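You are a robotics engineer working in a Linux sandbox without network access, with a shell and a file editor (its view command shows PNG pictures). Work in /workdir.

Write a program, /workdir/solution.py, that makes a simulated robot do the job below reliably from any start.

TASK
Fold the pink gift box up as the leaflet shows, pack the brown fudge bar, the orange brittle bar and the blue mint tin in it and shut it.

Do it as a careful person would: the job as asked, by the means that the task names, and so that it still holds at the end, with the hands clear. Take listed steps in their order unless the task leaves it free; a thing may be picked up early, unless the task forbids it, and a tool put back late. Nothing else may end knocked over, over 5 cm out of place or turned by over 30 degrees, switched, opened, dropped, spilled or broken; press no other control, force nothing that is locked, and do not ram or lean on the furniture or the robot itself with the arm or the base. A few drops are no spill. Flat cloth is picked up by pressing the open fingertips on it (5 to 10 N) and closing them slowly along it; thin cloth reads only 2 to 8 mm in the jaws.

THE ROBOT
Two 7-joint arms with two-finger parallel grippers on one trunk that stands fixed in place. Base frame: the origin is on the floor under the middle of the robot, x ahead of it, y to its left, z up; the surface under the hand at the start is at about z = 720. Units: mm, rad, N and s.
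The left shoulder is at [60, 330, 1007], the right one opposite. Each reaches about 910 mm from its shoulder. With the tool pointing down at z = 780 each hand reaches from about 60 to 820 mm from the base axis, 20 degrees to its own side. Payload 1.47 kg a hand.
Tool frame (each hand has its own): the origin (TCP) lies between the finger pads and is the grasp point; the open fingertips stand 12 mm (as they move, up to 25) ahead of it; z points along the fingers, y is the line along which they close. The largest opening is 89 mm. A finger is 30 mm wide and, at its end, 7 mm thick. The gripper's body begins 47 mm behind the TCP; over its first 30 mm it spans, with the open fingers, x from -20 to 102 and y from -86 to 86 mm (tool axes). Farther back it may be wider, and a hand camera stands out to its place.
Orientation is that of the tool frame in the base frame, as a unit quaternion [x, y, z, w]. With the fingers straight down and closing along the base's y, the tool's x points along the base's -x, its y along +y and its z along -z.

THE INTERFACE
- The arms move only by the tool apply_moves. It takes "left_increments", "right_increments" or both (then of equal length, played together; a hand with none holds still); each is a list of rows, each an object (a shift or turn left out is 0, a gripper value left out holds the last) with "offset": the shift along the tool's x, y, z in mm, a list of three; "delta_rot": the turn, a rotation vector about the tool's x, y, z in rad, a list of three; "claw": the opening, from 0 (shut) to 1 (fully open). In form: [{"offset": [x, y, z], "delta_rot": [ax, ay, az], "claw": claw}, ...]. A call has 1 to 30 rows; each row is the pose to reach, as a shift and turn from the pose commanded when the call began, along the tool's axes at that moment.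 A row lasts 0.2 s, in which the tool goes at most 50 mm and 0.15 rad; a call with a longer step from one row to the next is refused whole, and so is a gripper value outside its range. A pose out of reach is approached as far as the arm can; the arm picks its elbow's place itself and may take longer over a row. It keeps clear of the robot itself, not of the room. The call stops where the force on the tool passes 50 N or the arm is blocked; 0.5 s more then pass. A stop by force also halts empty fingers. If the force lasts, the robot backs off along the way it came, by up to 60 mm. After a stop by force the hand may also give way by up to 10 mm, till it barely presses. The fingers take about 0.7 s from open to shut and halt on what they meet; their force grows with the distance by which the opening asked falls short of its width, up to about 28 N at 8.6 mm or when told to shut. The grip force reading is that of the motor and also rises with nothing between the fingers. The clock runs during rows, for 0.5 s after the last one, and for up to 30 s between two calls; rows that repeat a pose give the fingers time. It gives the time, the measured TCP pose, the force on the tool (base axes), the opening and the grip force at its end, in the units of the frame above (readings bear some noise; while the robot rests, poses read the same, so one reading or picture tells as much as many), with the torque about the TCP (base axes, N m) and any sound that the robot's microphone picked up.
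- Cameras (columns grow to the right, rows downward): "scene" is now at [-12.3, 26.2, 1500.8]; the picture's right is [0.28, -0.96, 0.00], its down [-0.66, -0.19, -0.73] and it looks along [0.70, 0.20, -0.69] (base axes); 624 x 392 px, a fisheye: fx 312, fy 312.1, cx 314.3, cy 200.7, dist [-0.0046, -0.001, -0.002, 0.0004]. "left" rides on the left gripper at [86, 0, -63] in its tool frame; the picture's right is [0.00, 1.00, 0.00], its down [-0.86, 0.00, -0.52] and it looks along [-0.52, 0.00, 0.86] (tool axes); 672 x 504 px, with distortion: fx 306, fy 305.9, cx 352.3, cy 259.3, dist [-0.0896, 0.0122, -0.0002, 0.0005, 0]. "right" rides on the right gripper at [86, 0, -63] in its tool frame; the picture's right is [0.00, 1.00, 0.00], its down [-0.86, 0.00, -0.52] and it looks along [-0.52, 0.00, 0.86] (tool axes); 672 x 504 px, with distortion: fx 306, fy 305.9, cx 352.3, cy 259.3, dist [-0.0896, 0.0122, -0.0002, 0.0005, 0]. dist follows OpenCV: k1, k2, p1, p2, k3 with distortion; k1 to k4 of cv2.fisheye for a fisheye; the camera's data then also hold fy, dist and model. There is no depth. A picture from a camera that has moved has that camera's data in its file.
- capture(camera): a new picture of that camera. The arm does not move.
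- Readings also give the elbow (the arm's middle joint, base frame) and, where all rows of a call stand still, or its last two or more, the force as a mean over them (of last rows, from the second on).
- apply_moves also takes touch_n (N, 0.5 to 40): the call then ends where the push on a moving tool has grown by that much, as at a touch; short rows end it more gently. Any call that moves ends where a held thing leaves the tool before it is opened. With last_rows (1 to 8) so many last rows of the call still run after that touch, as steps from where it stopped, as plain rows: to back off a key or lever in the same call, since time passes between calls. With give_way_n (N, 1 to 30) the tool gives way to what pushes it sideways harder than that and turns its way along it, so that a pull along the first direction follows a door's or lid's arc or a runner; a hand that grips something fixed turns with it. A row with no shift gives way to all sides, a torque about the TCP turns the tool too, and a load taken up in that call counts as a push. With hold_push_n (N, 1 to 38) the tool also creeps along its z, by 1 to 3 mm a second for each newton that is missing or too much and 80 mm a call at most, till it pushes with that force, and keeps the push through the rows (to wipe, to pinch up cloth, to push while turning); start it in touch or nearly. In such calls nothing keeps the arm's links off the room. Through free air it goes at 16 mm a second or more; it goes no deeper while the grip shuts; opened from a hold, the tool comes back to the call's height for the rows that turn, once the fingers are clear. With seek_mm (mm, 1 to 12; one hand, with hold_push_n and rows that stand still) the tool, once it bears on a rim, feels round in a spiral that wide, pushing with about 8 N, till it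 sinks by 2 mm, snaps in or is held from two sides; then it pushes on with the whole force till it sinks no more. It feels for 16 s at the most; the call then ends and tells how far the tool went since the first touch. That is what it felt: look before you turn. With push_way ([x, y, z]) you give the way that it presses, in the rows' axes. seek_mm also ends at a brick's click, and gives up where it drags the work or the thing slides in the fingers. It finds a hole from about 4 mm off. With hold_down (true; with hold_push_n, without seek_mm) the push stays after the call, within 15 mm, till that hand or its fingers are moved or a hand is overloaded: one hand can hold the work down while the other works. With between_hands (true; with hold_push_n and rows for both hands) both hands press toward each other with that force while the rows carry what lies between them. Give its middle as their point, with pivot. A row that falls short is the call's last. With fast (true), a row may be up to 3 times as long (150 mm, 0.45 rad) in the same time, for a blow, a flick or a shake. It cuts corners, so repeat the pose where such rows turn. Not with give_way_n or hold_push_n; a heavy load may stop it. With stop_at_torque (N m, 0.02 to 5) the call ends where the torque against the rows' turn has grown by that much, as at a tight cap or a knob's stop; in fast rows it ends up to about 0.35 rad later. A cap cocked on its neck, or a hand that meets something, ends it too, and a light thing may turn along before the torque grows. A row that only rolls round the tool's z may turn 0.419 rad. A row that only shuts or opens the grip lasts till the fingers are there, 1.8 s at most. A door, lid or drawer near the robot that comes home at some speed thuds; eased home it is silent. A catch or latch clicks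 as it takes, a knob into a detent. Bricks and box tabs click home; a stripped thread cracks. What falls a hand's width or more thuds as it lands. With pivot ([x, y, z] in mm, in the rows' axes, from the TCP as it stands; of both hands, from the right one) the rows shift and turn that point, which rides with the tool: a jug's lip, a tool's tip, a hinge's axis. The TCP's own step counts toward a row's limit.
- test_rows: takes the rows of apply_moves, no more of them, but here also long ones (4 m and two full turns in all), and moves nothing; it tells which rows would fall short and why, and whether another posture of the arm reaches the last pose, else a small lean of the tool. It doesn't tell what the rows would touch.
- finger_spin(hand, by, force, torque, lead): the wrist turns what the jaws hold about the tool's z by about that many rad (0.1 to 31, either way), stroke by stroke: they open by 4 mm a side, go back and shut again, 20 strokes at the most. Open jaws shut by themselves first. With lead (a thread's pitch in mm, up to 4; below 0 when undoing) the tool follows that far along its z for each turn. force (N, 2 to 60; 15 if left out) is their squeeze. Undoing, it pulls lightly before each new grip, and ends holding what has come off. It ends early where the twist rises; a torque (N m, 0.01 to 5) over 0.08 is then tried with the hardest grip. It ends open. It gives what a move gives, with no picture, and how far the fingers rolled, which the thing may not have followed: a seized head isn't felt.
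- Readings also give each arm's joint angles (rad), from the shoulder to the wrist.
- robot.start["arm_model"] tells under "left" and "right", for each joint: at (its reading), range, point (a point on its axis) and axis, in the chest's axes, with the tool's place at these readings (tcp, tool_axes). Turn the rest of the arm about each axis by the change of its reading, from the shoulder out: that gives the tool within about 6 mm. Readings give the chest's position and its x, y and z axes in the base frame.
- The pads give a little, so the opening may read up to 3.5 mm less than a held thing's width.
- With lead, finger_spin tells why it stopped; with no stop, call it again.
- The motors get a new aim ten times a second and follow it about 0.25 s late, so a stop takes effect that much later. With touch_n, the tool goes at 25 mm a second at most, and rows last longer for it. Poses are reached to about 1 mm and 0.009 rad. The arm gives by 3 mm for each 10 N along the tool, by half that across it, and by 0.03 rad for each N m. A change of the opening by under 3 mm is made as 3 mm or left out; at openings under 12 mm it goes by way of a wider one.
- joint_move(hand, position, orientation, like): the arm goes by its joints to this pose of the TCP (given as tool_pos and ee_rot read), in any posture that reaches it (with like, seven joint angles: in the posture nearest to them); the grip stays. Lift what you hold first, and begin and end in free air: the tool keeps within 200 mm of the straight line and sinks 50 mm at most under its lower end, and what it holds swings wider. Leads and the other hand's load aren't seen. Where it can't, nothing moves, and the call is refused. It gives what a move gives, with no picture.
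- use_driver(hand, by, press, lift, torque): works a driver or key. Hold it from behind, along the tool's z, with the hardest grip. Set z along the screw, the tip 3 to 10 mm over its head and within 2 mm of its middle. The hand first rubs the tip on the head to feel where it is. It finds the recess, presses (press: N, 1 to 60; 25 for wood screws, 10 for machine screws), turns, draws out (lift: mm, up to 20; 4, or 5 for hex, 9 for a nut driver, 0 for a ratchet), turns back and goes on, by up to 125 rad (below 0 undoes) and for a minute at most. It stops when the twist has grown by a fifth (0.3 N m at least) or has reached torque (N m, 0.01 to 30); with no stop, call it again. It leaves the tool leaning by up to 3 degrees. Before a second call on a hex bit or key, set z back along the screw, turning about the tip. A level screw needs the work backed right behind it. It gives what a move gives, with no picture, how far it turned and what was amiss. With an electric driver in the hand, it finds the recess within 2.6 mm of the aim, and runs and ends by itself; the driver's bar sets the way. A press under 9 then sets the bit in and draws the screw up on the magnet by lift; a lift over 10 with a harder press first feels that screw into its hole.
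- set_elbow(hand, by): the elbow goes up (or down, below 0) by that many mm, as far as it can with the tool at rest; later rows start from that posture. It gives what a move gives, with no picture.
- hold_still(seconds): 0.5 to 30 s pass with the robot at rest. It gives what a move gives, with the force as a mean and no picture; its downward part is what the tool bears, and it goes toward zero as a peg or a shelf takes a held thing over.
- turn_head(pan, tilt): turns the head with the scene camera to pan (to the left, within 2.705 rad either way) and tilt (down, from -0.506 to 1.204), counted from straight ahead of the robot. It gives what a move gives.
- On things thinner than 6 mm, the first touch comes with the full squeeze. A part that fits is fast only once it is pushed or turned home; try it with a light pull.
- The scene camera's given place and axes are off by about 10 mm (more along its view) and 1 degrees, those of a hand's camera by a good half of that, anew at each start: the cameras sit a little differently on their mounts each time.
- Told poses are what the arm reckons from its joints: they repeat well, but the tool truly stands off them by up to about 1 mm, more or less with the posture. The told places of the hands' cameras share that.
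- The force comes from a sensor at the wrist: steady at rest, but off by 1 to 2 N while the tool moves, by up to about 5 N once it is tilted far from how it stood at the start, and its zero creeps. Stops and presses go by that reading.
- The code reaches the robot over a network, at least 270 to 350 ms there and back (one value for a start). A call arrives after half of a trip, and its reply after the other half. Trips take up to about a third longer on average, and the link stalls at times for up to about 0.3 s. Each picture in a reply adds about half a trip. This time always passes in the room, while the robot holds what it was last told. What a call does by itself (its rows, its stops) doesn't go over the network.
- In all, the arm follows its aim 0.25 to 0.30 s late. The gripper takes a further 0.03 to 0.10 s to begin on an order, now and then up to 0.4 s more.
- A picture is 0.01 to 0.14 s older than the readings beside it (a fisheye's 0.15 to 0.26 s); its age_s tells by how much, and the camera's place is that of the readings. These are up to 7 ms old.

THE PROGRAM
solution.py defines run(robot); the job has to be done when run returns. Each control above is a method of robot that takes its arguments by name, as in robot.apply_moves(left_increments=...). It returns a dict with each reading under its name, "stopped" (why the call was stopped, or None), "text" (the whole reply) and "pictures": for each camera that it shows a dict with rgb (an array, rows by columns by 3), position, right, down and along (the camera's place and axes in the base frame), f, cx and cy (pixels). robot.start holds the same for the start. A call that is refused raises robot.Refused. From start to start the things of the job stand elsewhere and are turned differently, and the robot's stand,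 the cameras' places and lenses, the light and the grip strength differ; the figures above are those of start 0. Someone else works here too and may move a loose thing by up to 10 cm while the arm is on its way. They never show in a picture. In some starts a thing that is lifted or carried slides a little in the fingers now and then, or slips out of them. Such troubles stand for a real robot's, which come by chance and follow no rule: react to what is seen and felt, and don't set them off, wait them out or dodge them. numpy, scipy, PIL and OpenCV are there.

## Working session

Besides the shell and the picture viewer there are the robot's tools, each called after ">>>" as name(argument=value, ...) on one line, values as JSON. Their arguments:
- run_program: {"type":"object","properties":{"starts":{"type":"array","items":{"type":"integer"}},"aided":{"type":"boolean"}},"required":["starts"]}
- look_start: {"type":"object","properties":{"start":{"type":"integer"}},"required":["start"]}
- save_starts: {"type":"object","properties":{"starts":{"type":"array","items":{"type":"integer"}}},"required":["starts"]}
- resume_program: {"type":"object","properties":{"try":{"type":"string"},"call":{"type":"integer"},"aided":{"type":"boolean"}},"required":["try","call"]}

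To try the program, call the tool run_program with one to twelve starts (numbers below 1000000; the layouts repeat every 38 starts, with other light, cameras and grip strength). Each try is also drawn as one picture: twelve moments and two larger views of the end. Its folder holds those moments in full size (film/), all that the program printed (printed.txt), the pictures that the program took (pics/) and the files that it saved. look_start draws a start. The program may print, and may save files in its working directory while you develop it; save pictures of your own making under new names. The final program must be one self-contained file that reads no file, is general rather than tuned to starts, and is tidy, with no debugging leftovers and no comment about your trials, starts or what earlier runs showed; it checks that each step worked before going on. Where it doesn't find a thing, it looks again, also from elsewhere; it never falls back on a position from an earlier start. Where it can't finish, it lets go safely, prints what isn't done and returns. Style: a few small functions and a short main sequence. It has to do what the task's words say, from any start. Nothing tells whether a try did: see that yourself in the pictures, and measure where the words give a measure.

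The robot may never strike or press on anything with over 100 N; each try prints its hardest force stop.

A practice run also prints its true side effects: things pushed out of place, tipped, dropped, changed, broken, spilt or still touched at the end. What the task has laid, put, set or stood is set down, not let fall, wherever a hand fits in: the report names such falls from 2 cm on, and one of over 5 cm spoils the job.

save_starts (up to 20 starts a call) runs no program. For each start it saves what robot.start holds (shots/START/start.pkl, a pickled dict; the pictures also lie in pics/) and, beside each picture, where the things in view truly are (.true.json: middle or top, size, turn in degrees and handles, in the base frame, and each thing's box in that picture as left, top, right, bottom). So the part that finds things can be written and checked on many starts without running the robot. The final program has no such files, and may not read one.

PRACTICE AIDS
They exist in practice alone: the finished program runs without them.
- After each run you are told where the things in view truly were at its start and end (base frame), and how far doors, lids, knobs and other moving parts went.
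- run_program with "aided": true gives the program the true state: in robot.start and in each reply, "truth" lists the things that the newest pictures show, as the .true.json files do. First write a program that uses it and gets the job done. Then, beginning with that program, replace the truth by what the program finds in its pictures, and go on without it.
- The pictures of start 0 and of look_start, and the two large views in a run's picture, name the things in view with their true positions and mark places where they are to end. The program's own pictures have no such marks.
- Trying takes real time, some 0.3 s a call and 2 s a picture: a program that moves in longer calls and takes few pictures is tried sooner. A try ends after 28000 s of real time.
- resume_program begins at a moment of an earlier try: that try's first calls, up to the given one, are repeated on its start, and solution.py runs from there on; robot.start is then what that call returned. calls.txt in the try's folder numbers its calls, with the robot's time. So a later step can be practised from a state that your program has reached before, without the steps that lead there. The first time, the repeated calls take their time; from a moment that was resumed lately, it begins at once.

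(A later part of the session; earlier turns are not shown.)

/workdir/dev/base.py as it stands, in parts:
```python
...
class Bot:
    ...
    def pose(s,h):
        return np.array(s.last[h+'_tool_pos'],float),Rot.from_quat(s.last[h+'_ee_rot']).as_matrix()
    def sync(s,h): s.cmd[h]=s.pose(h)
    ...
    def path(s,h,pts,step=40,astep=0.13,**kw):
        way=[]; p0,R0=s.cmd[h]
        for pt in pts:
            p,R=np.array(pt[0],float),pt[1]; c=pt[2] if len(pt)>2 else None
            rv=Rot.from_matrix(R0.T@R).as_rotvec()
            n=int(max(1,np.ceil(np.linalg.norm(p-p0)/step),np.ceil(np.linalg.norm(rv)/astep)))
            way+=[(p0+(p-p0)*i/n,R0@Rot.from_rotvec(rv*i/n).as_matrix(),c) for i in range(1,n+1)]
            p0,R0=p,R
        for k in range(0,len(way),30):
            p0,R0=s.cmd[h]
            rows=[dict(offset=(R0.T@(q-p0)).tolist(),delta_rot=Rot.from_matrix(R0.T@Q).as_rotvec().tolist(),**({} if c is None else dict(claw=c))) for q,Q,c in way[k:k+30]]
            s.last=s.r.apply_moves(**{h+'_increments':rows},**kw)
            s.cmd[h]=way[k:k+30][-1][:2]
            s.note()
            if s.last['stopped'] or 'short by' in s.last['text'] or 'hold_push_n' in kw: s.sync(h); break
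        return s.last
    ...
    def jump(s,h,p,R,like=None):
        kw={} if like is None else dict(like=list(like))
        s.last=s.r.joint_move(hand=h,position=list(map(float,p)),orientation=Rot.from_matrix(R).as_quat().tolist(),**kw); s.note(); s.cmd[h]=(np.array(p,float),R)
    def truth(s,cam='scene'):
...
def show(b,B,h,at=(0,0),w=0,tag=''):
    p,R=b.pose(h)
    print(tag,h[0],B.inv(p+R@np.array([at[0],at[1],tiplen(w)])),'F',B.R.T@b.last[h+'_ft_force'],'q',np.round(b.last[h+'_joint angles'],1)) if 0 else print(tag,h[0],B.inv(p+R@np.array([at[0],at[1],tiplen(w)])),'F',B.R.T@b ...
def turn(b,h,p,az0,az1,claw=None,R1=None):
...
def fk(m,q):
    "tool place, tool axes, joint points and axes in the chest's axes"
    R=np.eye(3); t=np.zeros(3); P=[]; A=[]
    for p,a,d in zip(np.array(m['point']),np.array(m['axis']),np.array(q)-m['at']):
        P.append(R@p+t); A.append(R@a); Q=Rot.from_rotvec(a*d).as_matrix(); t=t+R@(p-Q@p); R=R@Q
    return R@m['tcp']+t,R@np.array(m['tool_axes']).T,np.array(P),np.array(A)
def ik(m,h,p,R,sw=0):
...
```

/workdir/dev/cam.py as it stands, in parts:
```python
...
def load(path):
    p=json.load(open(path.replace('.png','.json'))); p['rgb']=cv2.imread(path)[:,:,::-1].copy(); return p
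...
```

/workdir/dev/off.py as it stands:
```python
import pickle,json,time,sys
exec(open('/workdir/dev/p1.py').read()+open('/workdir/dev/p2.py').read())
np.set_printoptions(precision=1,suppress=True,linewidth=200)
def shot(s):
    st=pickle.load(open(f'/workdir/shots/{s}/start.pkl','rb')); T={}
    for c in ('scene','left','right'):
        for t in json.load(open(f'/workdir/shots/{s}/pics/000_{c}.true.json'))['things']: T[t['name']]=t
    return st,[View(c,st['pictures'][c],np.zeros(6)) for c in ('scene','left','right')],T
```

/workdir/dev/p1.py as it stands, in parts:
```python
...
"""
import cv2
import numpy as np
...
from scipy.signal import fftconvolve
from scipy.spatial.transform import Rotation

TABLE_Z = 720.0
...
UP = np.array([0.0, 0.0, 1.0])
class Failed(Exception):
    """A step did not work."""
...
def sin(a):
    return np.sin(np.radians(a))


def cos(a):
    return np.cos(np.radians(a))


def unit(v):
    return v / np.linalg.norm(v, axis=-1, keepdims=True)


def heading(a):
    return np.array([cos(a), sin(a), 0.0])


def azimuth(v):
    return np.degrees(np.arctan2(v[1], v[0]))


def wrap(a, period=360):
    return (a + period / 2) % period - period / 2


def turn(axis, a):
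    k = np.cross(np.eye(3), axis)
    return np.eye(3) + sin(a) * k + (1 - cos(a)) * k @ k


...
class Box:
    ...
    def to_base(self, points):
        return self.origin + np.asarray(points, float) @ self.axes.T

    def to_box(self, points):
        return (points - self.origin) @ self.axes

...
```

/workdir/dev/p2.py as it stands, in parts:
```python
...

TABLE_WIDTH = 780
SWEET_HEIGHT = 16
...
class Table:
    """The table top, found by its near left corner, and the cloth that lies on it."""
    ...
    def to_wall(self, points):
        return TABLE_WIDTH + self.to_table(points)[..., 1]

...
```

```bash
cd /workdir && awk '/^def spread/,/^def run/' runs/034_start1/solution.py; for r in 028 031 034 039; do echo "=== $r"; cut -c1-190 runs/${r}_start1/printed.txt | head -90; done
```

```text
def spread(b,h,B):
    R=down(270)
    travel(b,h,*B.tool((0,7,30),R),0,high=760); b.go(h,*B.tool((0,7,5.5),R),step=8)
    b.path(h,[B.tool((0,7,5.5),R,w=w)+(w/89,) for w in (8,16,24,30,34,34)]+[B.tool((0,7,5.5),R,w=20)+(20/89,)]*2); letgo(b,h,80)
    T=b.truth(h); print({n:(B.inv(t['centre']),t['yaw']) for n,t in T.items() if 'bar' in n or 'tin' in n})
def away2(b): jtravel(b,'right',(480,-310,900),down(-60),high=900)
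def shut(b,B):
    R=down(270,30,270); press(b,'left',*B.tool((0,-53,45),R,(-15,0)),10,hold=True); show(b,B,'left',(-15,0))
    T=lambda y,z: B.tool((0,y,z),down(90),(-15,0))
    travel(b,'right',*T(180,85),0,high=880)
    b.path('right',[T(135,92),T(100,110),T(60,122),T(25,122)],step=10); show(b,B,'right',(-15,0)); b.truth('right')
    for angs,s in (([(88,35),(86,48)],92),([(85,62),(84,72)],92),([(84,80)],91),([(84,88)],90),([(88,88)],90),([(91,89)],90),([(92,91)],90),([(92,94)],90)): lidpath(b,B,angs,s=s,off=1)
    letgo(b,'right',15); b.truth('right'); letgo(b,'right',100); b.truth('right'); letgo(b,'left'); away(b,'left'); away(b,'right'); b.truth()
def run(robot):
=== 028
  T 537 -34 722 -180.0 
hold l [33.9 -8.9  2.4] F [ 4.5  1.6 33.1]table -0.0 edge at -0.1 r [-120.9   16.2    3.2] F [-15.   -1.5  -0.3] at 139 r [-62.8  15.9  19.2] F [-7.8  1.8  8.3] at 145 r [-60.3  15.9  17.9] 
  T 535 -32 722 179.0 lfear=-43 lside=95
hold l [-37.3  -8.5   2.6] F [-2.9  1.6 32.2]table 0.3 edge at -3.1 r [117.9  14.5   0. ] F [15.3  2.7  8.8] at 144 r [56.4 15.1 19.4] F [11.7  4.2 11.2] at 154 r [53.7 14.8 15.3] F [13.2  5
  T 529 -29 722 -180.0 lbear=-43 lfear=-43 lside=95 rbear=-42 rfear=-42 rside=95
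hold l [ -1.  -84.9   2.7] F [-1.   1.5 15.4]  T 530 -29 722 -180.0 lbear=-43 lside=95 rbear=85 rfear=-42 rside=89
  T 530 -29 722 -180.0 lbear=89 lfear=-43 lside=89 rbear=85 rfear=-42 rside=89
  T 529 -29 722 -180.0 lbear=89 lfear=-43 rfear=-42
hold r [  0.1 110.5   2.5] F [-1.7 -1.8 14.8]  T 529 -29 722 -180.0 lbear=89 rbear=85 rfear=79 rside=90
  T 529 -29 722 -180.0 lbear=89 lfear=79 lside=90 rbear=85
  T 527 -29 722 -180.0 lfear=79 rbear=85 rfear=79
hold r [45.6 24.9  1.6] F [ 0.5  3.1 33.5]table 0.3 edge at -0.2 l [   8.4 -139.3    0.5] F [  3.1 -12.5   6.1] l [-29.9 -41.9  60.1] F [-0.4 -3.6  2.3]  T 528 -30 721 180.0 fwall=91 iwall=7
 l [-29.7 -20.4  55.1] F [-0.8 -2.2  3.1]  T 528 -30 721 180.0 fwall=91 iwall=11 lbear=89 lfear=94 lside=85 rbear=85 rfear=95 rside=85 wtop=60
 l [-29.2   4.8  43.8] F [-0.7 -1.8  3.1]  T 528 -30 721 180.0 fwall=91 iwall=12 lbear=89 lfear=98 lside=87 rbear=85 rfear=98 rside=87 wtop=77
 l [-29.5   4.   30.6] F [-0.4  0.1  4.7]  T 528 -30 721 180.0 fwall=91 iwall=18 lbear=89 lfear=95 lside=91 rbear=85 rfear=95 rside=91 wtop=97
 l [-29.6   1.1  24.4] F [-0.3  1.8  6.7]  T 528 -30 721 180.0 fwall=91 iwall=32 lbear=89 lfear=93 lside=91 rbear=85 rfear=93 rside=91 wtop=99
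 l [-29.5  -3.   19. ] F [-0.9  3.1  5.2]  T 528 -29 721 180.0 fwall=91 iwall=47 lbear=89 lfear=91 lside=91 rbear=85 rfear=91 rside=91 wtop=99
  T 528 -29 721 180.0 fwall=48 iwall=22 lbear=89 lfear=87 lside=91 rbear=85 rfear=87 rside=91 wtop=56
=== 031
  T 528 -29 721 180.0 fwall=91 iwall=47 lbear=89 lside=91 rbear=85 rside=91 wtop=99
  T 528 -29 721 180.0 fwall=45 iwall=22 lbear=89 lside=91 rbear=85 rside=91 wtop=56
0 A [-41.8 -48.7   9.1] w 9.2 22.4 F [-0.8 -0.4  5.3]  T 528 -29 721 180.0 fwall=90 iwall=109 lbear=89 lfear=90 lside=91 rbear=85 rside=91 wtop=72
t angles: [0.12, 0.471, 0.386, 2.299, -0.136, 0.162, -2.566]
right_elbow: [233.0, -289.0, 1246.1]
left joints allow a turn about the tool's z of: [4.189, -2.967]
chest position: [-0.6, -0.1, 1007.0]
chest axes: [[1.0, 0.0, 0.0007], [0.0, 1.0, 0.0], [-0.0007, 0.0, 1.0]]
head pan, tilt: [-0.41, 0.707]
off A [-39.7 -39.2  75.1] w 30.5 0.0 F [-0.1  0.3  0. ]  T 528 -29 721 180.0 fwall=89 iwall=100 lbear=89 lfear=90 lside=91 rbear=85 rside=91 wtop=78
  T 528 -29 721 180.0 fwall=89 iwall=100 lbear=89 lfear=90 lside=91 rbear=85 rside=91 wtop=78
  T 522 -31 721 -180.0 fwall=89 iwall=100 lfear=90 rbear=85 rside=91 wtop=79
hold l [ 32.9 135.5   2.6] F [ 6.  -3.1 33.9]table 0.1 edge at 1.1 r [-110.1  158.2    0.5] F [-14.9  -0.7  -0.2] r [-84.4 158.1  16.1] F [-0.2  0.6 -0.2]  T 524 -33 722 180.0 iwall=98 lbear
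  T 524 -33 722 180.0 iwall=98 lbear=89 llwing=5 lside=91 rbear=85 rside=91 wtop=81
 r [-98.6 158.7  23.2] F [-7.2  0.   2.9]  T 524 -33 722 180.0 iwall=98 lbear=89 llwing=54 lside=91 rbear=85 rside=91 wtop=81
 at 154 r [-57.4 158.6  13.2] F [-0.7  1.5  2.9] at 162 r [-55.4 158.3  10.7] F [-1.9  1.3  1.9]  T 524 -33 722 180.0 iwall=98 lbear=89 llwing=163 lside=91 rbear=85 rside=91 wtop=81
  T 524 -34 722 180.0 iwall=98 lbear=89 llwing=97 lside=91 rbear=85 rside=91 wtop=81
  T 523 -29 722 180.0 iwall=98 lbear=89 llwing=97 lside=91 rbear=85 rside=91 wtop=81
hold l [-37.3 134.9   2.6] F [-2.  -0.5 31.4]table 0.0 edge at -2.8 r [106.2 158.    0.1] F [14.2  0.5  9.7] at 159 r [ 52.9 157.9  11.4] F [2.4 0.2 2. ]  T 525 -32 722 -180.0 iwall=98 lbear
  T 519 -27 722 180.0 iwall=98 lbear=89 llwing=97 lside=91 rbear=85 rlwing=94 rside=91 wtop=81
hold l [ -1.8 118.6   1.9] F [ 5.2 -8.2 33.3]table -0.1 edge at 2.8 r [ -1.  231.8   0.1] F [ 0.4 14.2  2.3] r [ -1.1 225.3  19.8] F [ 1.5 13.1  3.7]  T 521 -30 722 180.0 iwall=98 lbear=89 l
  T 521 -30 722 180.0 iwall=98 lbear=89 llwing=97 lside=91 lflap=17 rbear=85 rlwing=94 rside=91 wtop=81
 r [  0.1 219.2  17.8] F [1.4 6.2 0.7]  T 521 -30 722 180.0 iwall=98 lbear=89 llwing=97 lside=91 lflap=56 rbear=85 rlwing=94 rside=91 wtop=81
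 at 154 r [ -0.1 182.3  12.4] F [1.6 2.4 2.7] at 160 r [ -0.6 180.   10.6] F [0.7 2.7 2. ]  T 521 -30 722 180.0 iwall=98 lbear=89 llwing=97 lside=91 lflap=162 rbear=85 rlwing=94 rside=91 wto
  T 521 -30 722 180.0 iwall=98 lbear=89 llwing=97 lside=91 lflap=96 rbear=85 rlwing=94 rside=91 wtop=81
  T 518 -28 722 179.0 iwall=98 lbear=89 llwing=97 lside=91 lflap=96 rbear=85 rlwing=94 rside=91 wtop=81
hold l [ -1.9 -16.7   2.5] F [-1.2 -0.9 24.2] r [ -1.2 200.5   0.1] F [ 2.1 10.4  3.6] r [ -1.1 196.5  29.6] F [-0.5  9.1  0.9]  T 519 -29 721 179.0 bwall=6 iwall=98 lbear=89 llwing=97 lside
 r [ -0.7 170.3  73.2] F [-1.   5.6  2.6]  T 519 -29 721 179.0 bwall=1 iwall=98 lbear=89 llwing=97 lside=91 lid=43 lflap=96 rbear=85 rlwing=94 rside=91 wtop=81
 r [  1.5 103.6 126.8] F [-0.1  0.1 -0.7]  T 519 -29 721 179.0 iwall=98 lbear=89 lfear=90 lside=91 lid=17 lflap=96 rbear=85 rfear=90 rside=91 wtop=81
 r [  2.3   6.3 132. ] F [-0.1 -0.1 -0.1]  T 519 -29 721 179.0 fwall=89 iwall=98 lbear=89 llwing=97 lside=91 lid=17 rbear=85 rlwing=94 rside=91 wtop=81
  T 519 -29 721 179.0 iwall=98 lbear=89 lside=91 lid=17 lflap=96 rbear=85 rfear=90 rlwing=94 rside=91 wtop=81
  T 516 -28 722 180.0 iwall=98 lbear=89 llwing=97 lid=18 lflap=96 rbear=85 rfear=90 rlwing=94 rside=91 wtop=81
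grip 37.2 7.8
   ! stopped in row 18 (left hand): the force on the tool passed its limit at 67 N (the readings are from after the stop); the commanded pose is now the measured one [] []
Traceback (most recent call last):
  File "solution.py", line 265, in run
    g=grab(b,'left',(720,130),down(0),38,36); place(b,'left',B,(-47,7),down(270),g,38); away(b,'left')
                                              ~~~~~^^^^^^^^^^^^^^^^^^^^^^^^^^^^^^^^^^^
  File "solution.py", line 241, in place
    travel(b,h,p+5*Z,R,high=850); print('carry',b.last[h+'_width'],b.last[h+'_finger_force'])
    ~~~~~~^^^^^^^^^^^^^^^^^^^^^^
  File "solution.py", line 91, in travel
    if b.last['stopped']: raise Exception('travel stopped')
                          ^^^^^^^^^^^^^^^^^^^^^^^^^^^^^^^^^
Exception: travel stopped
=== 034
  T 519 -29 721 179.0 llwing=97 lflap=96 rlwing=94
 r [ -0.2 199.4   0.1] F [0.9 8.8 3.3] r [ -0.1 191.8  42.1] F [0.3 7.8 1.2]  T 519 -29 721 179.0 bwall=9 llwing=97 lid=12 lflap=96 rlwing=94
 r [  0.1 170.5  73.2] F [1.1 5.9 2.7]  T 519 -29 721 179.0 bwall=3 lid=40 lflap=96 rlwing=94
  T 519 -29 721 179.0 llwing=97 lid=15 lflap=96 rlwing=94
 r [  0.  195.3   4.2] F [1.9 8.8 1.8]  T 519 -29 721 179.0 llwing=97 lid=15 lflap=96 rlwing=94
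 r [ -0.3 166.8  54.9] F [0.4 2.8 0.5]  T 519 -29 721 179.0 bwall=9 llwing=97 lid=37 lflap=96 rlwing=94
 r [ -0.1 100.8 110.5] F [ 0.1  1.3 -0.7]  T 519 -29 721 179.0 bwall=36 lid=47 lflap=96 rlwing=94
 r [  0.6  26.  119.5] F [ 0.1  1.1 -0.5]  T 519 -29 721 179.0 bwall=69 lid=50 lflap=96 rlwing=94
  T 519 -29 721 179.0 bwall=35 llwing=97 lid=26 lflap=96
jm [0.05, -0.08, 0.0, 2.33, -0.0, 0.89, 1.09] [0.044, -0.077, 0.005, 2.332, -0.005, 0.883, 1.1] 536.9
  T 515 -27 721 180.0 bwall=35 llwing=97 lid=26 lflap=96 rlwing=94
jm [0.29, 0.91, 0.0, 0.94, 0.0, 1.29, 0.29] [0.3, 0.915, -0.01, 0.927, 0.01, 1.304, 0.29] 542.9
grip 37.5 5.8
jm [0.64, 0.54, 0.0, 1.5, 0.0, 1.11, 2.21] [0.644, 0.539, -0.01, 1.497, 0.009, 1.103, 2.199] 553.3
carry 37.5 5.6
[-38.    7.4   2.6]
  T 515 -27 721 180.0 bwall=35 llwing=97 lid=26 lflap=96
{'brown fudge bar': (array([-37.,   7.,  11.]), -90.0), 'orange brittle bar': (array([155., 249.,   8.]), -175.0), 'blue mint tin': (array([-301.,  293.,    8.]), -125.0)}
jm [0.18, -0.45, 0.0, 2.74, -0.0, 0.85, 0.09] [0.175, -0.449, 0.003, 2.74, 0.002, 0.848, 0.089] 566.6
grip 37.5 7.2
jm [0.62, 0.21, 0.0, 1.98, -0.0, 0.95, -0.95] [0.609, 0.208, 0.01, 1.984, -0.005, 0.949, -0.948] 575.3
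carry 37.5 7.4
[38.  7.  3.]
  T 515 -27 721 180.0 bwall=35 lid=26 lflap=96 rlwing=94
{'brown fudge bar': (array([-37.,   7.,  11.]), -90.0), 'orange brittle bar': (array([38.,  7., 11.]), -90.0), 'blue mint tin': (array([-301.,  293.,    8.]), -125.0)}
  T 515 -27 721 180.0 bwall=35 lid=26 lflap=96 rlwing=94
{'brown fudge bar': (array([-50.,   7.,  11.]), -90.0), 'orange brittle bar': (array([50.,  7., 11.]), -90.0), 'blue mint tin': (array([-301.,  293.,    8.]), -125.0)}
jm [0.01, 0.83, 0.0, 1.19, -0.01, 0.77, 0.02] [0.014, 0.838, -0.002, 1.178, -0.003, 0.782, 0.014] 597.9
grip 52.1 18.0
jm [0.64, 0.15, 0.0, 2.16, -0.38, 0.58, 0.93] [0.602, 0.152, 0.037, 2.152, -0.386, 0.592, 0.937] 607.5
carry 52.1 17.8
[-0.1  2.3  3. ]
  T 515 -27 721 180.0 bwall=35 lid=26 rlwing=94
{'brown fudge bar': (array([-50.,   7.,  11.]), -90.0), 'orange brittle bar': (array([50.,  7., 11.]), -90.0), 'blue mint tin': (array([-0.,  2., 11.]), -124.0)}
  T 515 -27 721 180.0 bwall=35 lid=26 rlwing=94
jm [0.05, -0.08, 0.0, 2.33, -0.0, 0.89, 1.09] [0.028, -0.079, 0.016, 2.335, 0.007, 0.88, 1.086] 619.7
 l [ -0.4 -52.3  43.4] F [ 4.2 -2.1 11.4] r [  1.3  26.2 121.9] F [ 0.3  1.2 -0.8]  T 516 -28 722 180.0 bwall=75 llwing=97 lid=42 lflap=96 rlwing=94
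 r [  0.8  -3.3 107. ] F [ 0.3  1.  -0.2]  T 516 -28 721 180.0 bwall=87 llwing=97 lid=47 lflap=96 rlwing=94
 r [  1.  -22.4  79.1] F [0.3 0.5 0.4]  T 516 -28 721 180.0 bwall=91 llwing=97 lid=64 lflap=96 rlwing=94
 r [  1.  -25.7  67.6] F [1.6 0.8 3. ]  T 516 -28 721 180.0 bwall=91 llwing=97 lid=72 lflap=96 rlwing=94
 r [  0.6 -26.8  65.8] F [10.9  9.4 22.3]  T 516 -27 722 180.0 bwall=91 llwing=97 lid=73 lflap=95 rlwing=94
 r [ -1.9 -28.9  66. ] F [12.1 13.6 32.3]  T 519 -25 722 180.0 bwall=91 llwing=97 lid=73 lflap=95 rlwing=94
   ! stopped in row 1 (right hand): the force on the tool passed its limit at 53 N (the readings are from after the stop); the commanded pose is now the measured one []
 r [ -2.4 -29.   66.5] F [3.2 3.1 4.5]  T 519 -25 721 180.0 bwall=91 llwing=97 lid=73 lflap=95 rlwing=94
   ! stopped in row 5 (right hand): the force on the tool passed its limit at 56 N (the readings are from after the stop); the commanded pose is now the measured one []
 r [ -8.  -34.7  66.2] F [3.2 2.6 4.2]  T 525 -19 721 -179.0 bwall=91 llwing=97 lid=73 lflap=95 rlwing=94
   ! stopped in row 5 (right hand): the force on the tool passed its limit at 62 N (the readings are from after the stop); the commanded pose is now the measured one []
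 r [ -8.9 -35.4  66.2] F [2.6 3.3 4. ]  T 526 -19 721 -179.0 bwall=91 llwing=97 lid=73 lflap=95 rlwing=94
  T 526 -19 722 -179.0 bwall=90 llwing=97 lid=66 lflap=95 rlwing=94
  T 526 -19 722 -179.0 bwall=51 lid=41 lflap=95 rlwing=94
  T 526 -19 722 -179.0 bwall=51 llwing=97 lid=41 lflap=95 rlwing=94
=== 039
  T 519 -29 721 179.0 llwing=97 lflap=96 rlwing=94
 r [ -0.5 221.5   8.6] F [-0.2 -0.1  1.4]  T 519 -29 721 179.0 llwing=97 lflap=13 rlwing=94
  T 519 -29 721 179.0 lflap=43 rlwing=94
 r [ -0.7 199.7   0.1] F [1.2 9.2 3. ] r [ -0.5 192.5  41.9] F [0.1 7.3 1.1]  T 519 -29 721 179.0 bwall=9 llwing=97 lid=12 lflap=75 rlwing=94
 r [ -0.4 169.7  73.6] F [-0.2  4.4  1.5]  T 519 -29 721 179.0 bwall=5 lid=39 lflap=63 rlwing=94
  T 519 -29 721 179.0 llwing=97 lid=16 lflap=61 rlwing=94
 r [ -0.5 194.6   4.1] F [2.1 9.1 2.3]  T 519 -29 721 179.0 llwing=97 lid=17 lflap=79 rlwing=94
 r [ -0.2 165.4  54.4] F [ 0.6  1.4 -0.9]  T 519 -29 721 179.0 bwall=12 llwing=97 lid=35 lflap=62 rlwing=94
 r [ -0.7 100.3 110.9] F [ 0.2  1.3 -0.9]  T 519 -29 721 179.0 bwall=40 lid=43 lflap=62 rlwing=94
 r [ -0.6  29.9 119.2] F [ 1.8  6.3 -0.6]  T 519 -29 721 179.0 bwall=76 llwing=97 lid=42 lflap=32
  T 519 -29 721 179.0 bwall=39 llwing=97 lid=22 lflap=43
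  T 516 -27 721 180.0 bwall=38 lid=22 lflap=43 rlwing=94
 l [ -0.7 -46.1  47. ] F [ 3.7 -1.6 12.6] r [-0.6 42.6 55.9] F [0.4 6.4 1.2]  T 516 -28 722 179.0 bwall=91 llwing=97 lid=47 lflap=43 rlwing=94
 r [-0.6 39.  53.7] F [ 6.7  7.6 16.8]  T 516 -28 721 179.0 bwall=92 llwing=97 lid=54 lflap=43 rlwing=94
 r [-2.9 34.6 49.5] F [ 5.7  5.4 19.3]  T 518 -25 721 180.0 bwall=91 llwing=97 lid=67 lflap=43 rlwing=94
 l [ -0.  -62.1  78.6] F [-0.5 -0.  -0.1]  T 518 -25 721 180.0 bwall=91 llwing=97 lid=67 lflap=43 rlwing=94
 l [  0.3 -53.   64.1] F [-1.3 -1.7  0.2]  T 518 -24 721 180.0 bwall=91 llwing=97 lid=67 lflap=81 rlwing=94
 l [  0.1 -43.9  61.7] F [-0.2 -3.   0.2]  T 519 -24 721 180.0 bwall=91 llwing=97 lid=67 lflap=110 rlwing=94
 r [-3.7 33.7 48.3] F [ 3.8  5.  18.2]  T 519 -24 721 180.0 bwall=91 llwing=97 lid=70 lflap=111 rlwing=94
 l [  0.2 -44.8  60.1] F [-0.8 -3.5 -0.3] r [-3.9 33.5 47.6] F [ 2.4  6.3 18.1]  T 519 -24 721 180.0 bwall=91 llwing=97 lid=72 lflap=111 rlwing=94
 l [  0.1 -45.4  59.8] F [-0.6 -3.9 -0.2]  T 519 -24 721 180.0 bwall=91 llwing=97 lid=76 lflap=98 rlwing=94
 r [-4.2 32.  43.4] F [ 2.4  4.  17.7]  T 519 -24 721 180.0 bwall=91 llwing=97 lid=85 lflap=95 rlwing=94
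 r [-4.2 31.5 40.4] F [ 2.4  3.4 18.3]  T 519 -24 721 180.0 bwall=91 llwing=97 lid=93 lflap=88 rlwing=94
 r [-2.9 32.  41. ] F [-2.7  0.5  5.7]  T 518 -23 721 180.0 bwall=90 llwing=97 lid=93 lflap=87 rlwing=94
 r [ 0.  32.3 41.2] F [-0.3  0.1  0.9]  T 515 -23 721 180.0 bwall=88 llwing=97 lid=94 lflap=85 rlwing=94
 r [ 0.1 33.4 44.7] F [ 0.6  0.2 -0.7]  T 515 -23 721 180.0 bwall=87 llwing=97 lid=94 lflap=85 rlwing=94
 r [ 0.1 33.3 50.8] F [ 0.4  0.  -0.4]  T 515 -23 721 180.0 bwall=87 llwing=97 lid=94 lflap=85 rlwing=94
 r [-0.7 33.2 61.1] F [ 0.6  0.2 -0.7]  T 515 -23 721 180.0 bwall=87 llwing=97 lid=94 lflap=85 rlwing=94
 r [ 0.6 33.4 80.4] F [ 0.4  0.2 -0.7]  T 515 -23 721 180.0 bwall=87 llwing=97 lid=94 lflap=85 rlwing=94
 r [ -0.4  33.7 121.3] F [ 0.3 -0.3 -0.4]  T 515 -23 721 180.0 bwall=87 llwing=97 lid=94 lflap=85 rlwing=94
  T 515 -23 721 180.0 bwall=87 llwing=97 lid=94 lflap=85 rlwing=94
```

View /workdir/runs/039_start1/film.png

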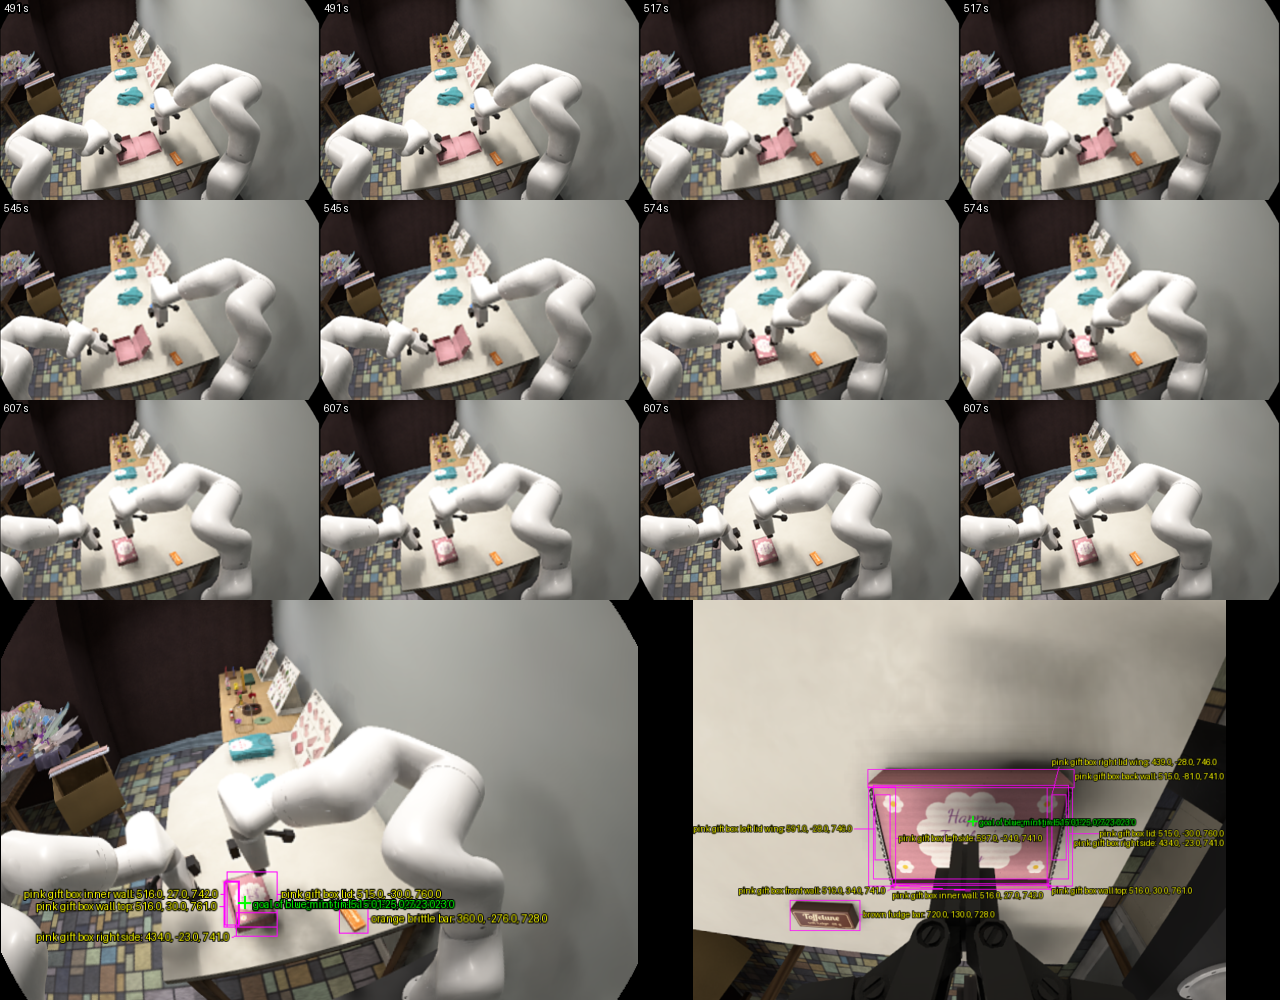

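```bash
cd /workdir && ls runs/039_start1/pics | head -8; ls runs/039_start1/pics | wc -l; tail -5 runs/039_start1/calls.txt | cut -c1-200; cat > /tmp/a.py <<'E'
exec(open('/workdir/dev/off.py').read())
L=pickle.load(open('/workdir/dev/layouts.pkl','rb'))
import collections
sz=collections.Counter()
for s,(tb,T) in L.items():
    for n in ('brown fudge bar','orange brittle bar','blue mint tin','pink gift box'):
        if n in T: sz[n,tuple(T[n].get('size',()))]+=1
print(sz)
print({k:{a:b for a,b in v.items() if a not in('box','name')} for k,v in L[1][1].items() if k in('pink gift box','pink gift box lid','blue mint tin','pink gift box left side')}); print(list(L[1][1]))
for s,(tb,T) in L.items():
    t=Table.__new__(Table); t.__dict__=tb
    P=np.array([T[n]['centre'] for n in ('brown fudge bar','orange brittle bar','blue mint tin') if n in T],float)
    d=np.linalg.norm(P[:,None]-P,axis=2)+np.eye(len(P))*999
    print(s,'sh-wall %.0f home-wall %.0f'%(t.to_wall(np.array([60,-330,720]))+20,t.to_wall(np.array([400,-290,720]))+20),'sweets apart %.0f'%d.min(),'wall',t.to_wall(P)+20,'cloth %.0f'%(np.linalg.norm(P[:,None]-t.cloth,axis=2).min() if len(t.cloth) else -1),'reach',np.linalg.norm(P[:,None,:2]-[[60,330],[60,-330]],axis=2).min(1), end=' |\n' if s%2 else ' | ')
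E
python3 /tmp/a.py | sed 's/\.[0-9]//g'
```

```text
0
276 594.2 s capture
277 595.5 s apply_moves
278 595.8 s capture
279 606.8 s hold_still
280 607.1 s capture
Counter({('brown fudge bar', (85, 38, 16)): 38, ('orange brittle bar', (85, 38, 16)): 38, ('blue mint tin', (52, 52, 16)): 38, ('pink gift box', (163, 113, 3)): 38})
{'pink gift box': {'centre': [567, -147, 721], 'size': [163, 113, 3], 'yaw': -163, 'tilt': 0, 'foot_top_z': [720, 723]}, 'blue mint tin': {'centre': [816, -320, 728], 'size': [52, 52, 16], 'yaw': -125, 'tilt': 0, 'foot_top_z': [720, 736]}, 'pink gift box lid': {'centre': [610, -288, 721], 'moves': 'turns', 'axis': [-06, -09, 0], 'pivot': [595, -239, 721], 'now': 0, 'shut_open': [90, 0]}}
['pink gift box', 'brown fudge bar', 'pink gift box inside', 'orange brittle bar', 'blue mint tin', 'pink gift box right back ear', 'pink gift box right lid wing', 'pink gift box right side', 'pink gift box lid', 'pink gift box back wall', 'pink gift box right front ear', 'pink gift box lid flap', 'pink gift box inner wall', 'pink gift box wall top', 'pink gift box front wall', 'pink gift box left front ear']
0 sh-wall 183 home-wall 193 sweets apart 167 wall [465 308 168] cloth 193 reach [458 329 748] | 1 sh-wall 159 home-wall 234 sweets apart 246 wall [489 243 247] cloth 151 reach [450 304 756] |
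2 sh-wall 157 home-wall 203 sweets apart 210 wall [502.  296 163] cloth 236 reach [435 283 657. ] | 3 sh-wall 156 home-wall 178 sweets apart 259 wall [533 296 118] cloth 274 reach [445.  309 679. ] |
4 sh-wall 239 home-wall 273 sweets apart 221 wall [675 455 306] cloth 78 reach [417 403 764] | 5 sh-wall 185 home-wall 189 sweets apart 200 wall [506.  307 176] cloth 234 reach [429 333 676] |
6 sh-wall 164 home-wall 180 sweets apart 278 wall [333 604 260] cloth 172 reach [312.  354 691] | 7 sh-wall 155 home-wall 183 sweets apart 242 wall [569 358 155] cloth 247 reach [530 428 768] |
8 sh-wall 169 home-wall 185 sweets apart 130 wall [381 349 253] cloth 183 reach [739 378 691] | 9 sh-wall 158 home-wall 174 sweets apart 161 wall [280.  275 244] cloth 256 reach [504 349 663] |
10 sh-wall 186 home-wall 238 sweets apart 259 wall [471 535 106] cloth 312 reach [619 446 679] | 11 sh-wall 138 home-wall 136 sweets apart 303 wall [521 151  84] cloth 318 reach [364 423.  720] |
12 sh-wall 230 home-wall 288 sweets apart 201 wall [482 353 370] cloth 98 reach [397 501 700] | 13 sh-wall 202 home-wall 207 sweets apart 201 wall [595 398 128] cloth 306 reach [424 409 690. ] |
14 sh-wall 198 home-wall 196 sweets apart 315 wall [592 307 242] cloth 131 reach [485 370 781] | 15 sh-wall 199 home-wall 274 sweets apart 200 wall [534 335 237] cloth 177 reach [446 303 682] |
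16 sh-wall 204 home-wall 238 sweets apart 283 wall [458.  191 156] cloth 220 reach [399 404.  778] | 17 sh-wall 221 home-wall 237 sweets apart 249 wall [557 316.  179] cloth 200 reach [435 292 743] |
18 sh-wall 220 home-wall 301 sweets apart 201 wall [490 292.  234] cloth 124 reach [369 291 756. ] | 19 sh-wall 167 home-wall 172 sweets apart 130 wall [425 361.  286] cloth 76 reach [487 357.  815] |
20 sh-wall 166 home-wall 212 sweets apart 108 wall [440 337 211] cloth 367 reach [381 346 478] | 21 sh-wall 172 home-wall 218 sweets apart 235 wall [575 343 131] cloth 284 reach [329 284 572] |
22 sh-wall 88 home-wall 203 sweets apart 174 wall [610 438 182] cloth 267 reach [476 452 711] | 23 sh-wall 185 home-wall 225 sweets apart 142 wall [567. 507.  72.] cloth 329 reach [458 399 645. ] |
24 sh-wall 423 home-wall 230 sweets apart 219 wall [556 337 187] cloth 363 reach [397 600 822] | 25 sh-wall 235 home-wall 233 sweets apart 234 wall [456 253 270] cloth 95 reach [360 401 781] |
26 sh-wall 244 home-wall 278 sweets apart 350 wall [677 220 158] cloth 250 reach [448 330 678] | 27 sh-wall 198 home-wall 273 sweets apart 143 wall [429 557 401] cloth 168 reach [364 499.  663] |
28 sh-wall 182 home-wall 239 sweets apart 258 wall [418 170 268] cloth 183 reach [318 286 610] | 29 sh-wall 175 home-wall 244 sweets apart 325 wall [616 296 277] cloth 162 reach [454 306 707] |
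30 sh-wall 164 home-wall 186 sweets apart 85 wall [475 560 319] cloth 92 reach [454 400 812] | 31 sh-wall 185 home-wall 225 sweets apart 230 wall [265. 495. 155.] cloth 186 reach [290 419 793] |
32 sh-wall 211 home-wall 257 sweets apart 268 wall [467 199 133] cloth 222 reach [387 291 734] | 33 sh-wall 333 home-wall 414 sweets apart 156 wall [419.  263.  277] cloth 169 reach [279 283 688] |
34 sh-wall 163 home-wall 185 sweets apart 248 wall [543 297 197] cloth 219 reach [408 388 721] | 35 sh-wall 165 home-wall 187 sweets apart 137 wall [476 349 329. ] cloth 106 reach [427 303 722] |
36 sh-wall 145 home-wall 149 sweets apart 176 wall [626.  458 116] cloth 326 reach [345 419 603. ] | 37 sh-wall 166 home-wall 194 sweets apart 173 wall [598 425 168] cloth 166 reach [329 371 756] |ls: cannot access 'runs/039_start1/pics': No such file or directory
ls: cannot access 'runs/039_start1/pics': No such file or directory
```

```bash
cd /workdir && cat > dev/p3.py <<'E'


# ---------------------------------------------------------------- the arms

Pose = namedtuple("Pose", "position axes width", defaults=[None])
OPEN = 89.0
FINGER = 15.0
HAND_CORNERS = np.array([[-20, 80, -50], [-20, -80, -50], [20, 80, -50], [20, -80, -50], [105, 25, -60], [105, -25, -60]])


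def tip_length(width):
    """How far the fingertips stand ahead of the TCP."""
    return np.sqrt(55**2 - (width / 2 - 8.9) ** 2) - 29.9


def pointing(camera, lean=0, toward=0):
    """Tool axes with the fingers down, the camera on one side and the wrist leaning toward another."""
    return turn(heading(toward + 90), lean) @ turn(UP, camera) * [1, -1, -1]


def finger_pose(box, tip, axes, at=(0, 0), width=0):
    """The pose that puts the fingertips' point with tool x, y = at on tip; tip and axes are in box axes."""
    position = box.to_base(tip - axes @ [*at, tip_length(width)])
    return Pose(position, box.axes @ axes * [1, box.mirror, 1], width)


def shifted(pose, shift):
    return pose._replace(position=pose.position + shift)


def lifted(pose, height):
    """The pose with the fingertips at least that high over the table."""
    return shifted(pose, max(0, TABLE_Z + tip_length(0) + height - pose.position[2]) * UP)


def rotation_between(a, b):
    return Rotation.from_matrix(a.axes.T @ b.axes).as_rotvec()


def subdivide(poses, step):
    for a, b in zip(poses, poses[1:]):
        shift, spin = b.position - a.position, rotation_between(a, b)
        count = int(np.ceil(max(1, np.linalg.norm(shift) / step, np.linalg.norm(spin) / 0.13)))
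        for t in np.arange(1, count + 1) / count:
            yield Pose(a.position + t * shift, a.axes @ Rotation.from_rotvec(t * spin).as_matrix(), b.width)


def arm_shape(model, joints):
    """The tool's pose and each joint's point and axis, from the chest."""
    rot, shift, points, axes = np.eye(3), np.zeros(3), [], []
    bends = Rotation.from_rotvec(model["axis"] * (joints - model["at"])[:, None]).as_matrix()
    for point, axis, bend in zip(model["point"], model["axis"], bends):
        points.append(rot @ point + shift)
        axes.append(rot @ axis)
        rot, shift = rot @ bend, shift + rot @ (point - bend @ point)
    return Pose(rot @ model["tcp"] + shift, rot @ model["tool_axes"].T), np.array(points), np.array(axes)


def solve_arm(model, pose, swing):
    """Joint angles with the elbow up and the third joint at swing that reach a pose given from the chest, or None."""
    wrist = pose.position - 250 * pose.axes[:, 2] - model["point"][0]
    sense, bearing = model["axis"][0][2], azimuth(wrist)
    roll = wrap(bearing - azimuth(pose.axes[:, 0]))
    joints = np.array([np.radians(sense * bearing) - swing, 0.4, swing, 1.9, 0, 1.0, np.radians(sense * roll)])
    for _ in range(30 if np.linalg.norm(wrist) < 725 else 0):
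        tool, points, axes = arm_shape(model, joints)
        miss = np.r_[(pose.position - tool.position) / 300, tool.axes @ rotation_between(tool, pose)]
        if np.linalg.norm(miss) < 0.002:
            return wrap(joints, 2 * np.pi)
        slope = np.c_[np.cross(axes, tool.position - points) / 300, axes].T * [1, 1, 0, 1, 1, 1, 1]
        joints += np.clip(np.linalg.solve(slope.T @ slope + 0.001 * np.eye(7), slope.T @ miss), -0.25, 0.25)
    return None


class Arm:
    """One arm, with the pose that it was last told to take."""

    def __init__(self, job, side):
        self.job, self.side = job, side
        self.model = {key: np.array(value) for key, value in job.reading["arm_model"][side].items()}
        self.chest = np.array(job.reading["chest position"])
        self.shoulder = self.chest + self.model["point"][0]
        self.width = OPEN
        self.settle()

    def read(self, name):
        return np.array(self.job.reading[f"{self.side}_{name}"], float)

    def measured(self):
        return Pose(self.read("tool_pos"), Rotation.from_quat(self.read("ee_rot")).as_matrix())

    def force(self):
        return self.read("ft_force") - self.zero

    def settle(self):
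        """In free air, take the readings as the aim and as no force."""
        self.aim, self.zero = self.measured(), self.read("ft_force")

    def posture(self, pose):
        """How awkward the pose is to reach, clear of the wall and of the joints' ends, and the joint angles for it."""
        best = np.inf, None
        for swing in (0, 0.3, -0.3, 0.6, -0.6):
            joints = solve_arm(self.model, shifted(pose, -self.chest), swing) if abs(swing) < best[0] else None
            if joints is not None:
                slack = np.min((joints[:, None] - self.model["range"]) * [1, -1])
                links = self.job.table.to_wall(arm_shape(self.model, joints)[1][2:] + self.chest).min() - 65
                hand = self.job.table.to_wall(pose.position + HAND_CORNERS @ pose.axes.T).min()
                cost = abs(swing) + 10 * max(0, 0.25 - slack, 0.85 - joints[3]) + max(0, 40 - min(links, hand)) / 10
                best = min(best, (cost, joints.tolist()))
        return best

    def row(self, pose):
        row = {"offset": ((pose.position - self.aim.position) @ self.aim.axes).tolist(),
               "delta_rot": rotation_between(self.aim, pose).tolist()}
        if pose.width is not None and pose.width != self.width:
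            self.width, row["claw"] = pose.width, float(pose.width / OPEN)
        return row

    def move(self, poses, step=40, **options):
        """Go through the poses in rows of at most step mm; returns why it stopped early, or None."""
        path = list(subdivide([self.aim, *poses], step))
        for first in range(0, len(path), 30):
            part = path[first:first + 30]
            reply = self.job.call("apply_moves", **{f"{self.side}_increments": [self.row(p) for p in part]}, **options)
            stopped = reply["stopped"] or ("out of reach" if "short by" in reply["text"] else None)
            self.aim = self.measured() if stopped or "hold_push_n" in options else part[-1]._replace(width=None)
            if stopped:
                return stopped
        return None

    def drive(self, poses, step=40, **options):
        """A move that has to run to its end."""
        stopped = self.move(poses, step, **options)
        if stopped:
            raise Failed(stopped)

    def glide(self, poses, step=40):
        """A move that ends in free air."""
        self.drive(poses, step)
        self.settle()

    def grip(self, width):
        self.move([self.aim._replace(width=width)] * 3)

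    def rise(self, height):
        goal = lifted(self.aim, height)
        if goal.position[2] > self.aim.position[2] + 3:
            if self.move([goal]):
                self.drive([goal])
            self.settle()

    def hover(self, pose, height=None):
        """Rise, by default clear of the box, and go by the joints to that height over the pose."""
        height = height or self.job.clear_height()
        self.rise(height)
        goal = lifted(pose, height)
        joints = self.posture(goal)[1]
        if joints is None:
            raise Failed("out of reach")
        reply = self.job.call("joint_move", hand=self.side, position=goal.position.tolist(),
                              orientation=Rotation.from_matrix(goal.axes).as_quat().tolist(), like=joints)
        self.settle()
        if reply["stopped"]:
            raise Failed(reply["stopped"])

    def park(self):
        side = np.sign(self.shoulder[1])
        self.hover(Pose(np.array([400, 270 * side, 1060]), pointing(150 * side)))

    def descend(self, pose):
        """Come down to the pose through free air, slowly below the box's rim."""
        self.glide([*subdivide([self.aim, lifted(pose, 55)], 40), pose], 10)

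    def touch(self, pose, beyond=6):
        """Sink till the hand bears on what is expected under it at the pose."""
        for _ in range(3):
            self.move([shifted(pose, -beyond * UP)], 2, touch_n=2)
            if self.measured().position[2] < pose.position[2] + 2:
                return
        raise Failed("something is in the hand's way")

    def push(self, poses, force, way, step=40, **options):
        """Go through the poses while pushing that way (base axes) with that force."""
        self.drive(poses, step, hold_push_n=float(np.clip(force - self.zero @ way, 1, 38)),
                   push_way=(way @ self.aim.axes).tolist(), **options)

    def press(self, pose, force, **options):
        self.descend(shifted(pose, 6 * UP))
        self.touch(pose)
        self.push([self.aim] * 3, force, -UP, **options)

    @contextmanager
    def holding(self, pose, force, bias=0):
        """Pin the work down at the pose, with no sideways force on it but bias."""
        self.press(pose, force, hold_down=True)
        shift = (self.force() * [1, 1, 0] + bias) / 1.25
        self.push([shifted(self.aim, shift)] * 4, force, -UP, hold_down=True)
        yield
        self.move([shifted(self.aim, 0.4 * force * UP - shift)], 8)


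class Stroke:
    """Work of shut fingers in an upright plane of the box; a point is (out, up[, lean]) of their inner lower edge."""

    def __init__(self, arm, box, origin, out):
        self.arm, self.box, self.out = arm, box, out
        self.origin = np.array([*origin, 0.0])
        self.outward = box.axes @ heading(out)

    def pose(self, out, up, lean=0):
        tip = self.origin + out * heading(self.out) + up * UP
        return finger_pose(self.box, tip, pointing(self.out, lean, self.out), (-FINGER, 0))

    def place(self):
        tool = self.arm.measured()
        tip = self.box.to_box(tool.position + tool.axes @ [-FINGER, 0, tip_length(0)]) - self.origin
        return np.array([tip @ heading(self.out), tip[2]])

    def drive(self, points, step):
        self.arm.drive([self.pose(*point) for point in points], step)

    def glide(self, points, step):
        self.arm.glide([self.pose(*point) for point in points], step)

    def push_in(self, points, force):
        self.arm.push([self.pose(*point) for point in points], force, -self.outward)

    def feel_table(self, out):
        self.arm.descend(self.pose(out, 6))
        self.arm.touch(self.pose(out, 0))
        self.origin[2] += self.place()[1] - 0.5

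    def feel_edge(self, out, force):
        """Slide in along the table till the fingers bear on the card's edge, which is then taken to be at out."""
        self.feel_table(out + 9)
        away = unit((self.arm.aim.position - self.arm.shoulder) * [1, 1, 0])
        flex = 0.25 * force * max(0, away @ self.outward)
        self.push_in([(out + 9, -flex * min(1, i / 5)) for i in range(10)], force)
        found, up = self.place()
        if abs(found - out) > 12:
            raise Failed("the card's edge was not felt")
        self.origin += (found - out) * heading(self.out)
        self.arm.aim = self.pose(out, up - 0.55 * max(0, self.arm.force()[2]) - 0.5)

    def pry(self, length, force, angle):
        """Raise a flat panel of that length by friction on its edge, so that it stays a little off the table."""
        self.feel_edge(length, force)
        begin = np.degrees(np.arcsin(max(0, self.place()[1]) / length))
        self.push_in([(length * cos(a), length * sin(a)) for a in np.linspace(begin, angle, 12)], force)
        self.glide([(length + 14, self.place()[1] - 6), (length + 14, 3)], 8)
E
sed -i 's/^import cv2$/from collections import namedtuple\nfrom contextlib import contextmanager\n\nimport cv2/; s/^from scipy.spatial.transform/from scipy.spatial import KDTree\nfrom scipy.spatial.transform/' dev/p1.py; sed -i 's/TABLE_WIDTH = 780/TABLE_WIDTH = 800/' dev/p2.py; head -20 dev/p1.py
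```

```text
"""Fold the gift box from its flat blank, pack the sweets in it and shut it.

Lengths are in mm and angles in degrees. Box axes: origin under the middle of the base,
y toward the lid, x toward the side nearest the robot, z up.
"""
from collections import namedtuple
from contextlib import contextmanager

import cv2
import numpy as np
from scipy.ndimage import map_coordinates
from scipy.signal import fftconvolve
from scipy.spatial import KDTree
from scipy.spatial.transform import Rotation

TABLE_Z = 720.0
CARD = 3.0
UP = np.array([0.0, 0.0, 1.0])
```

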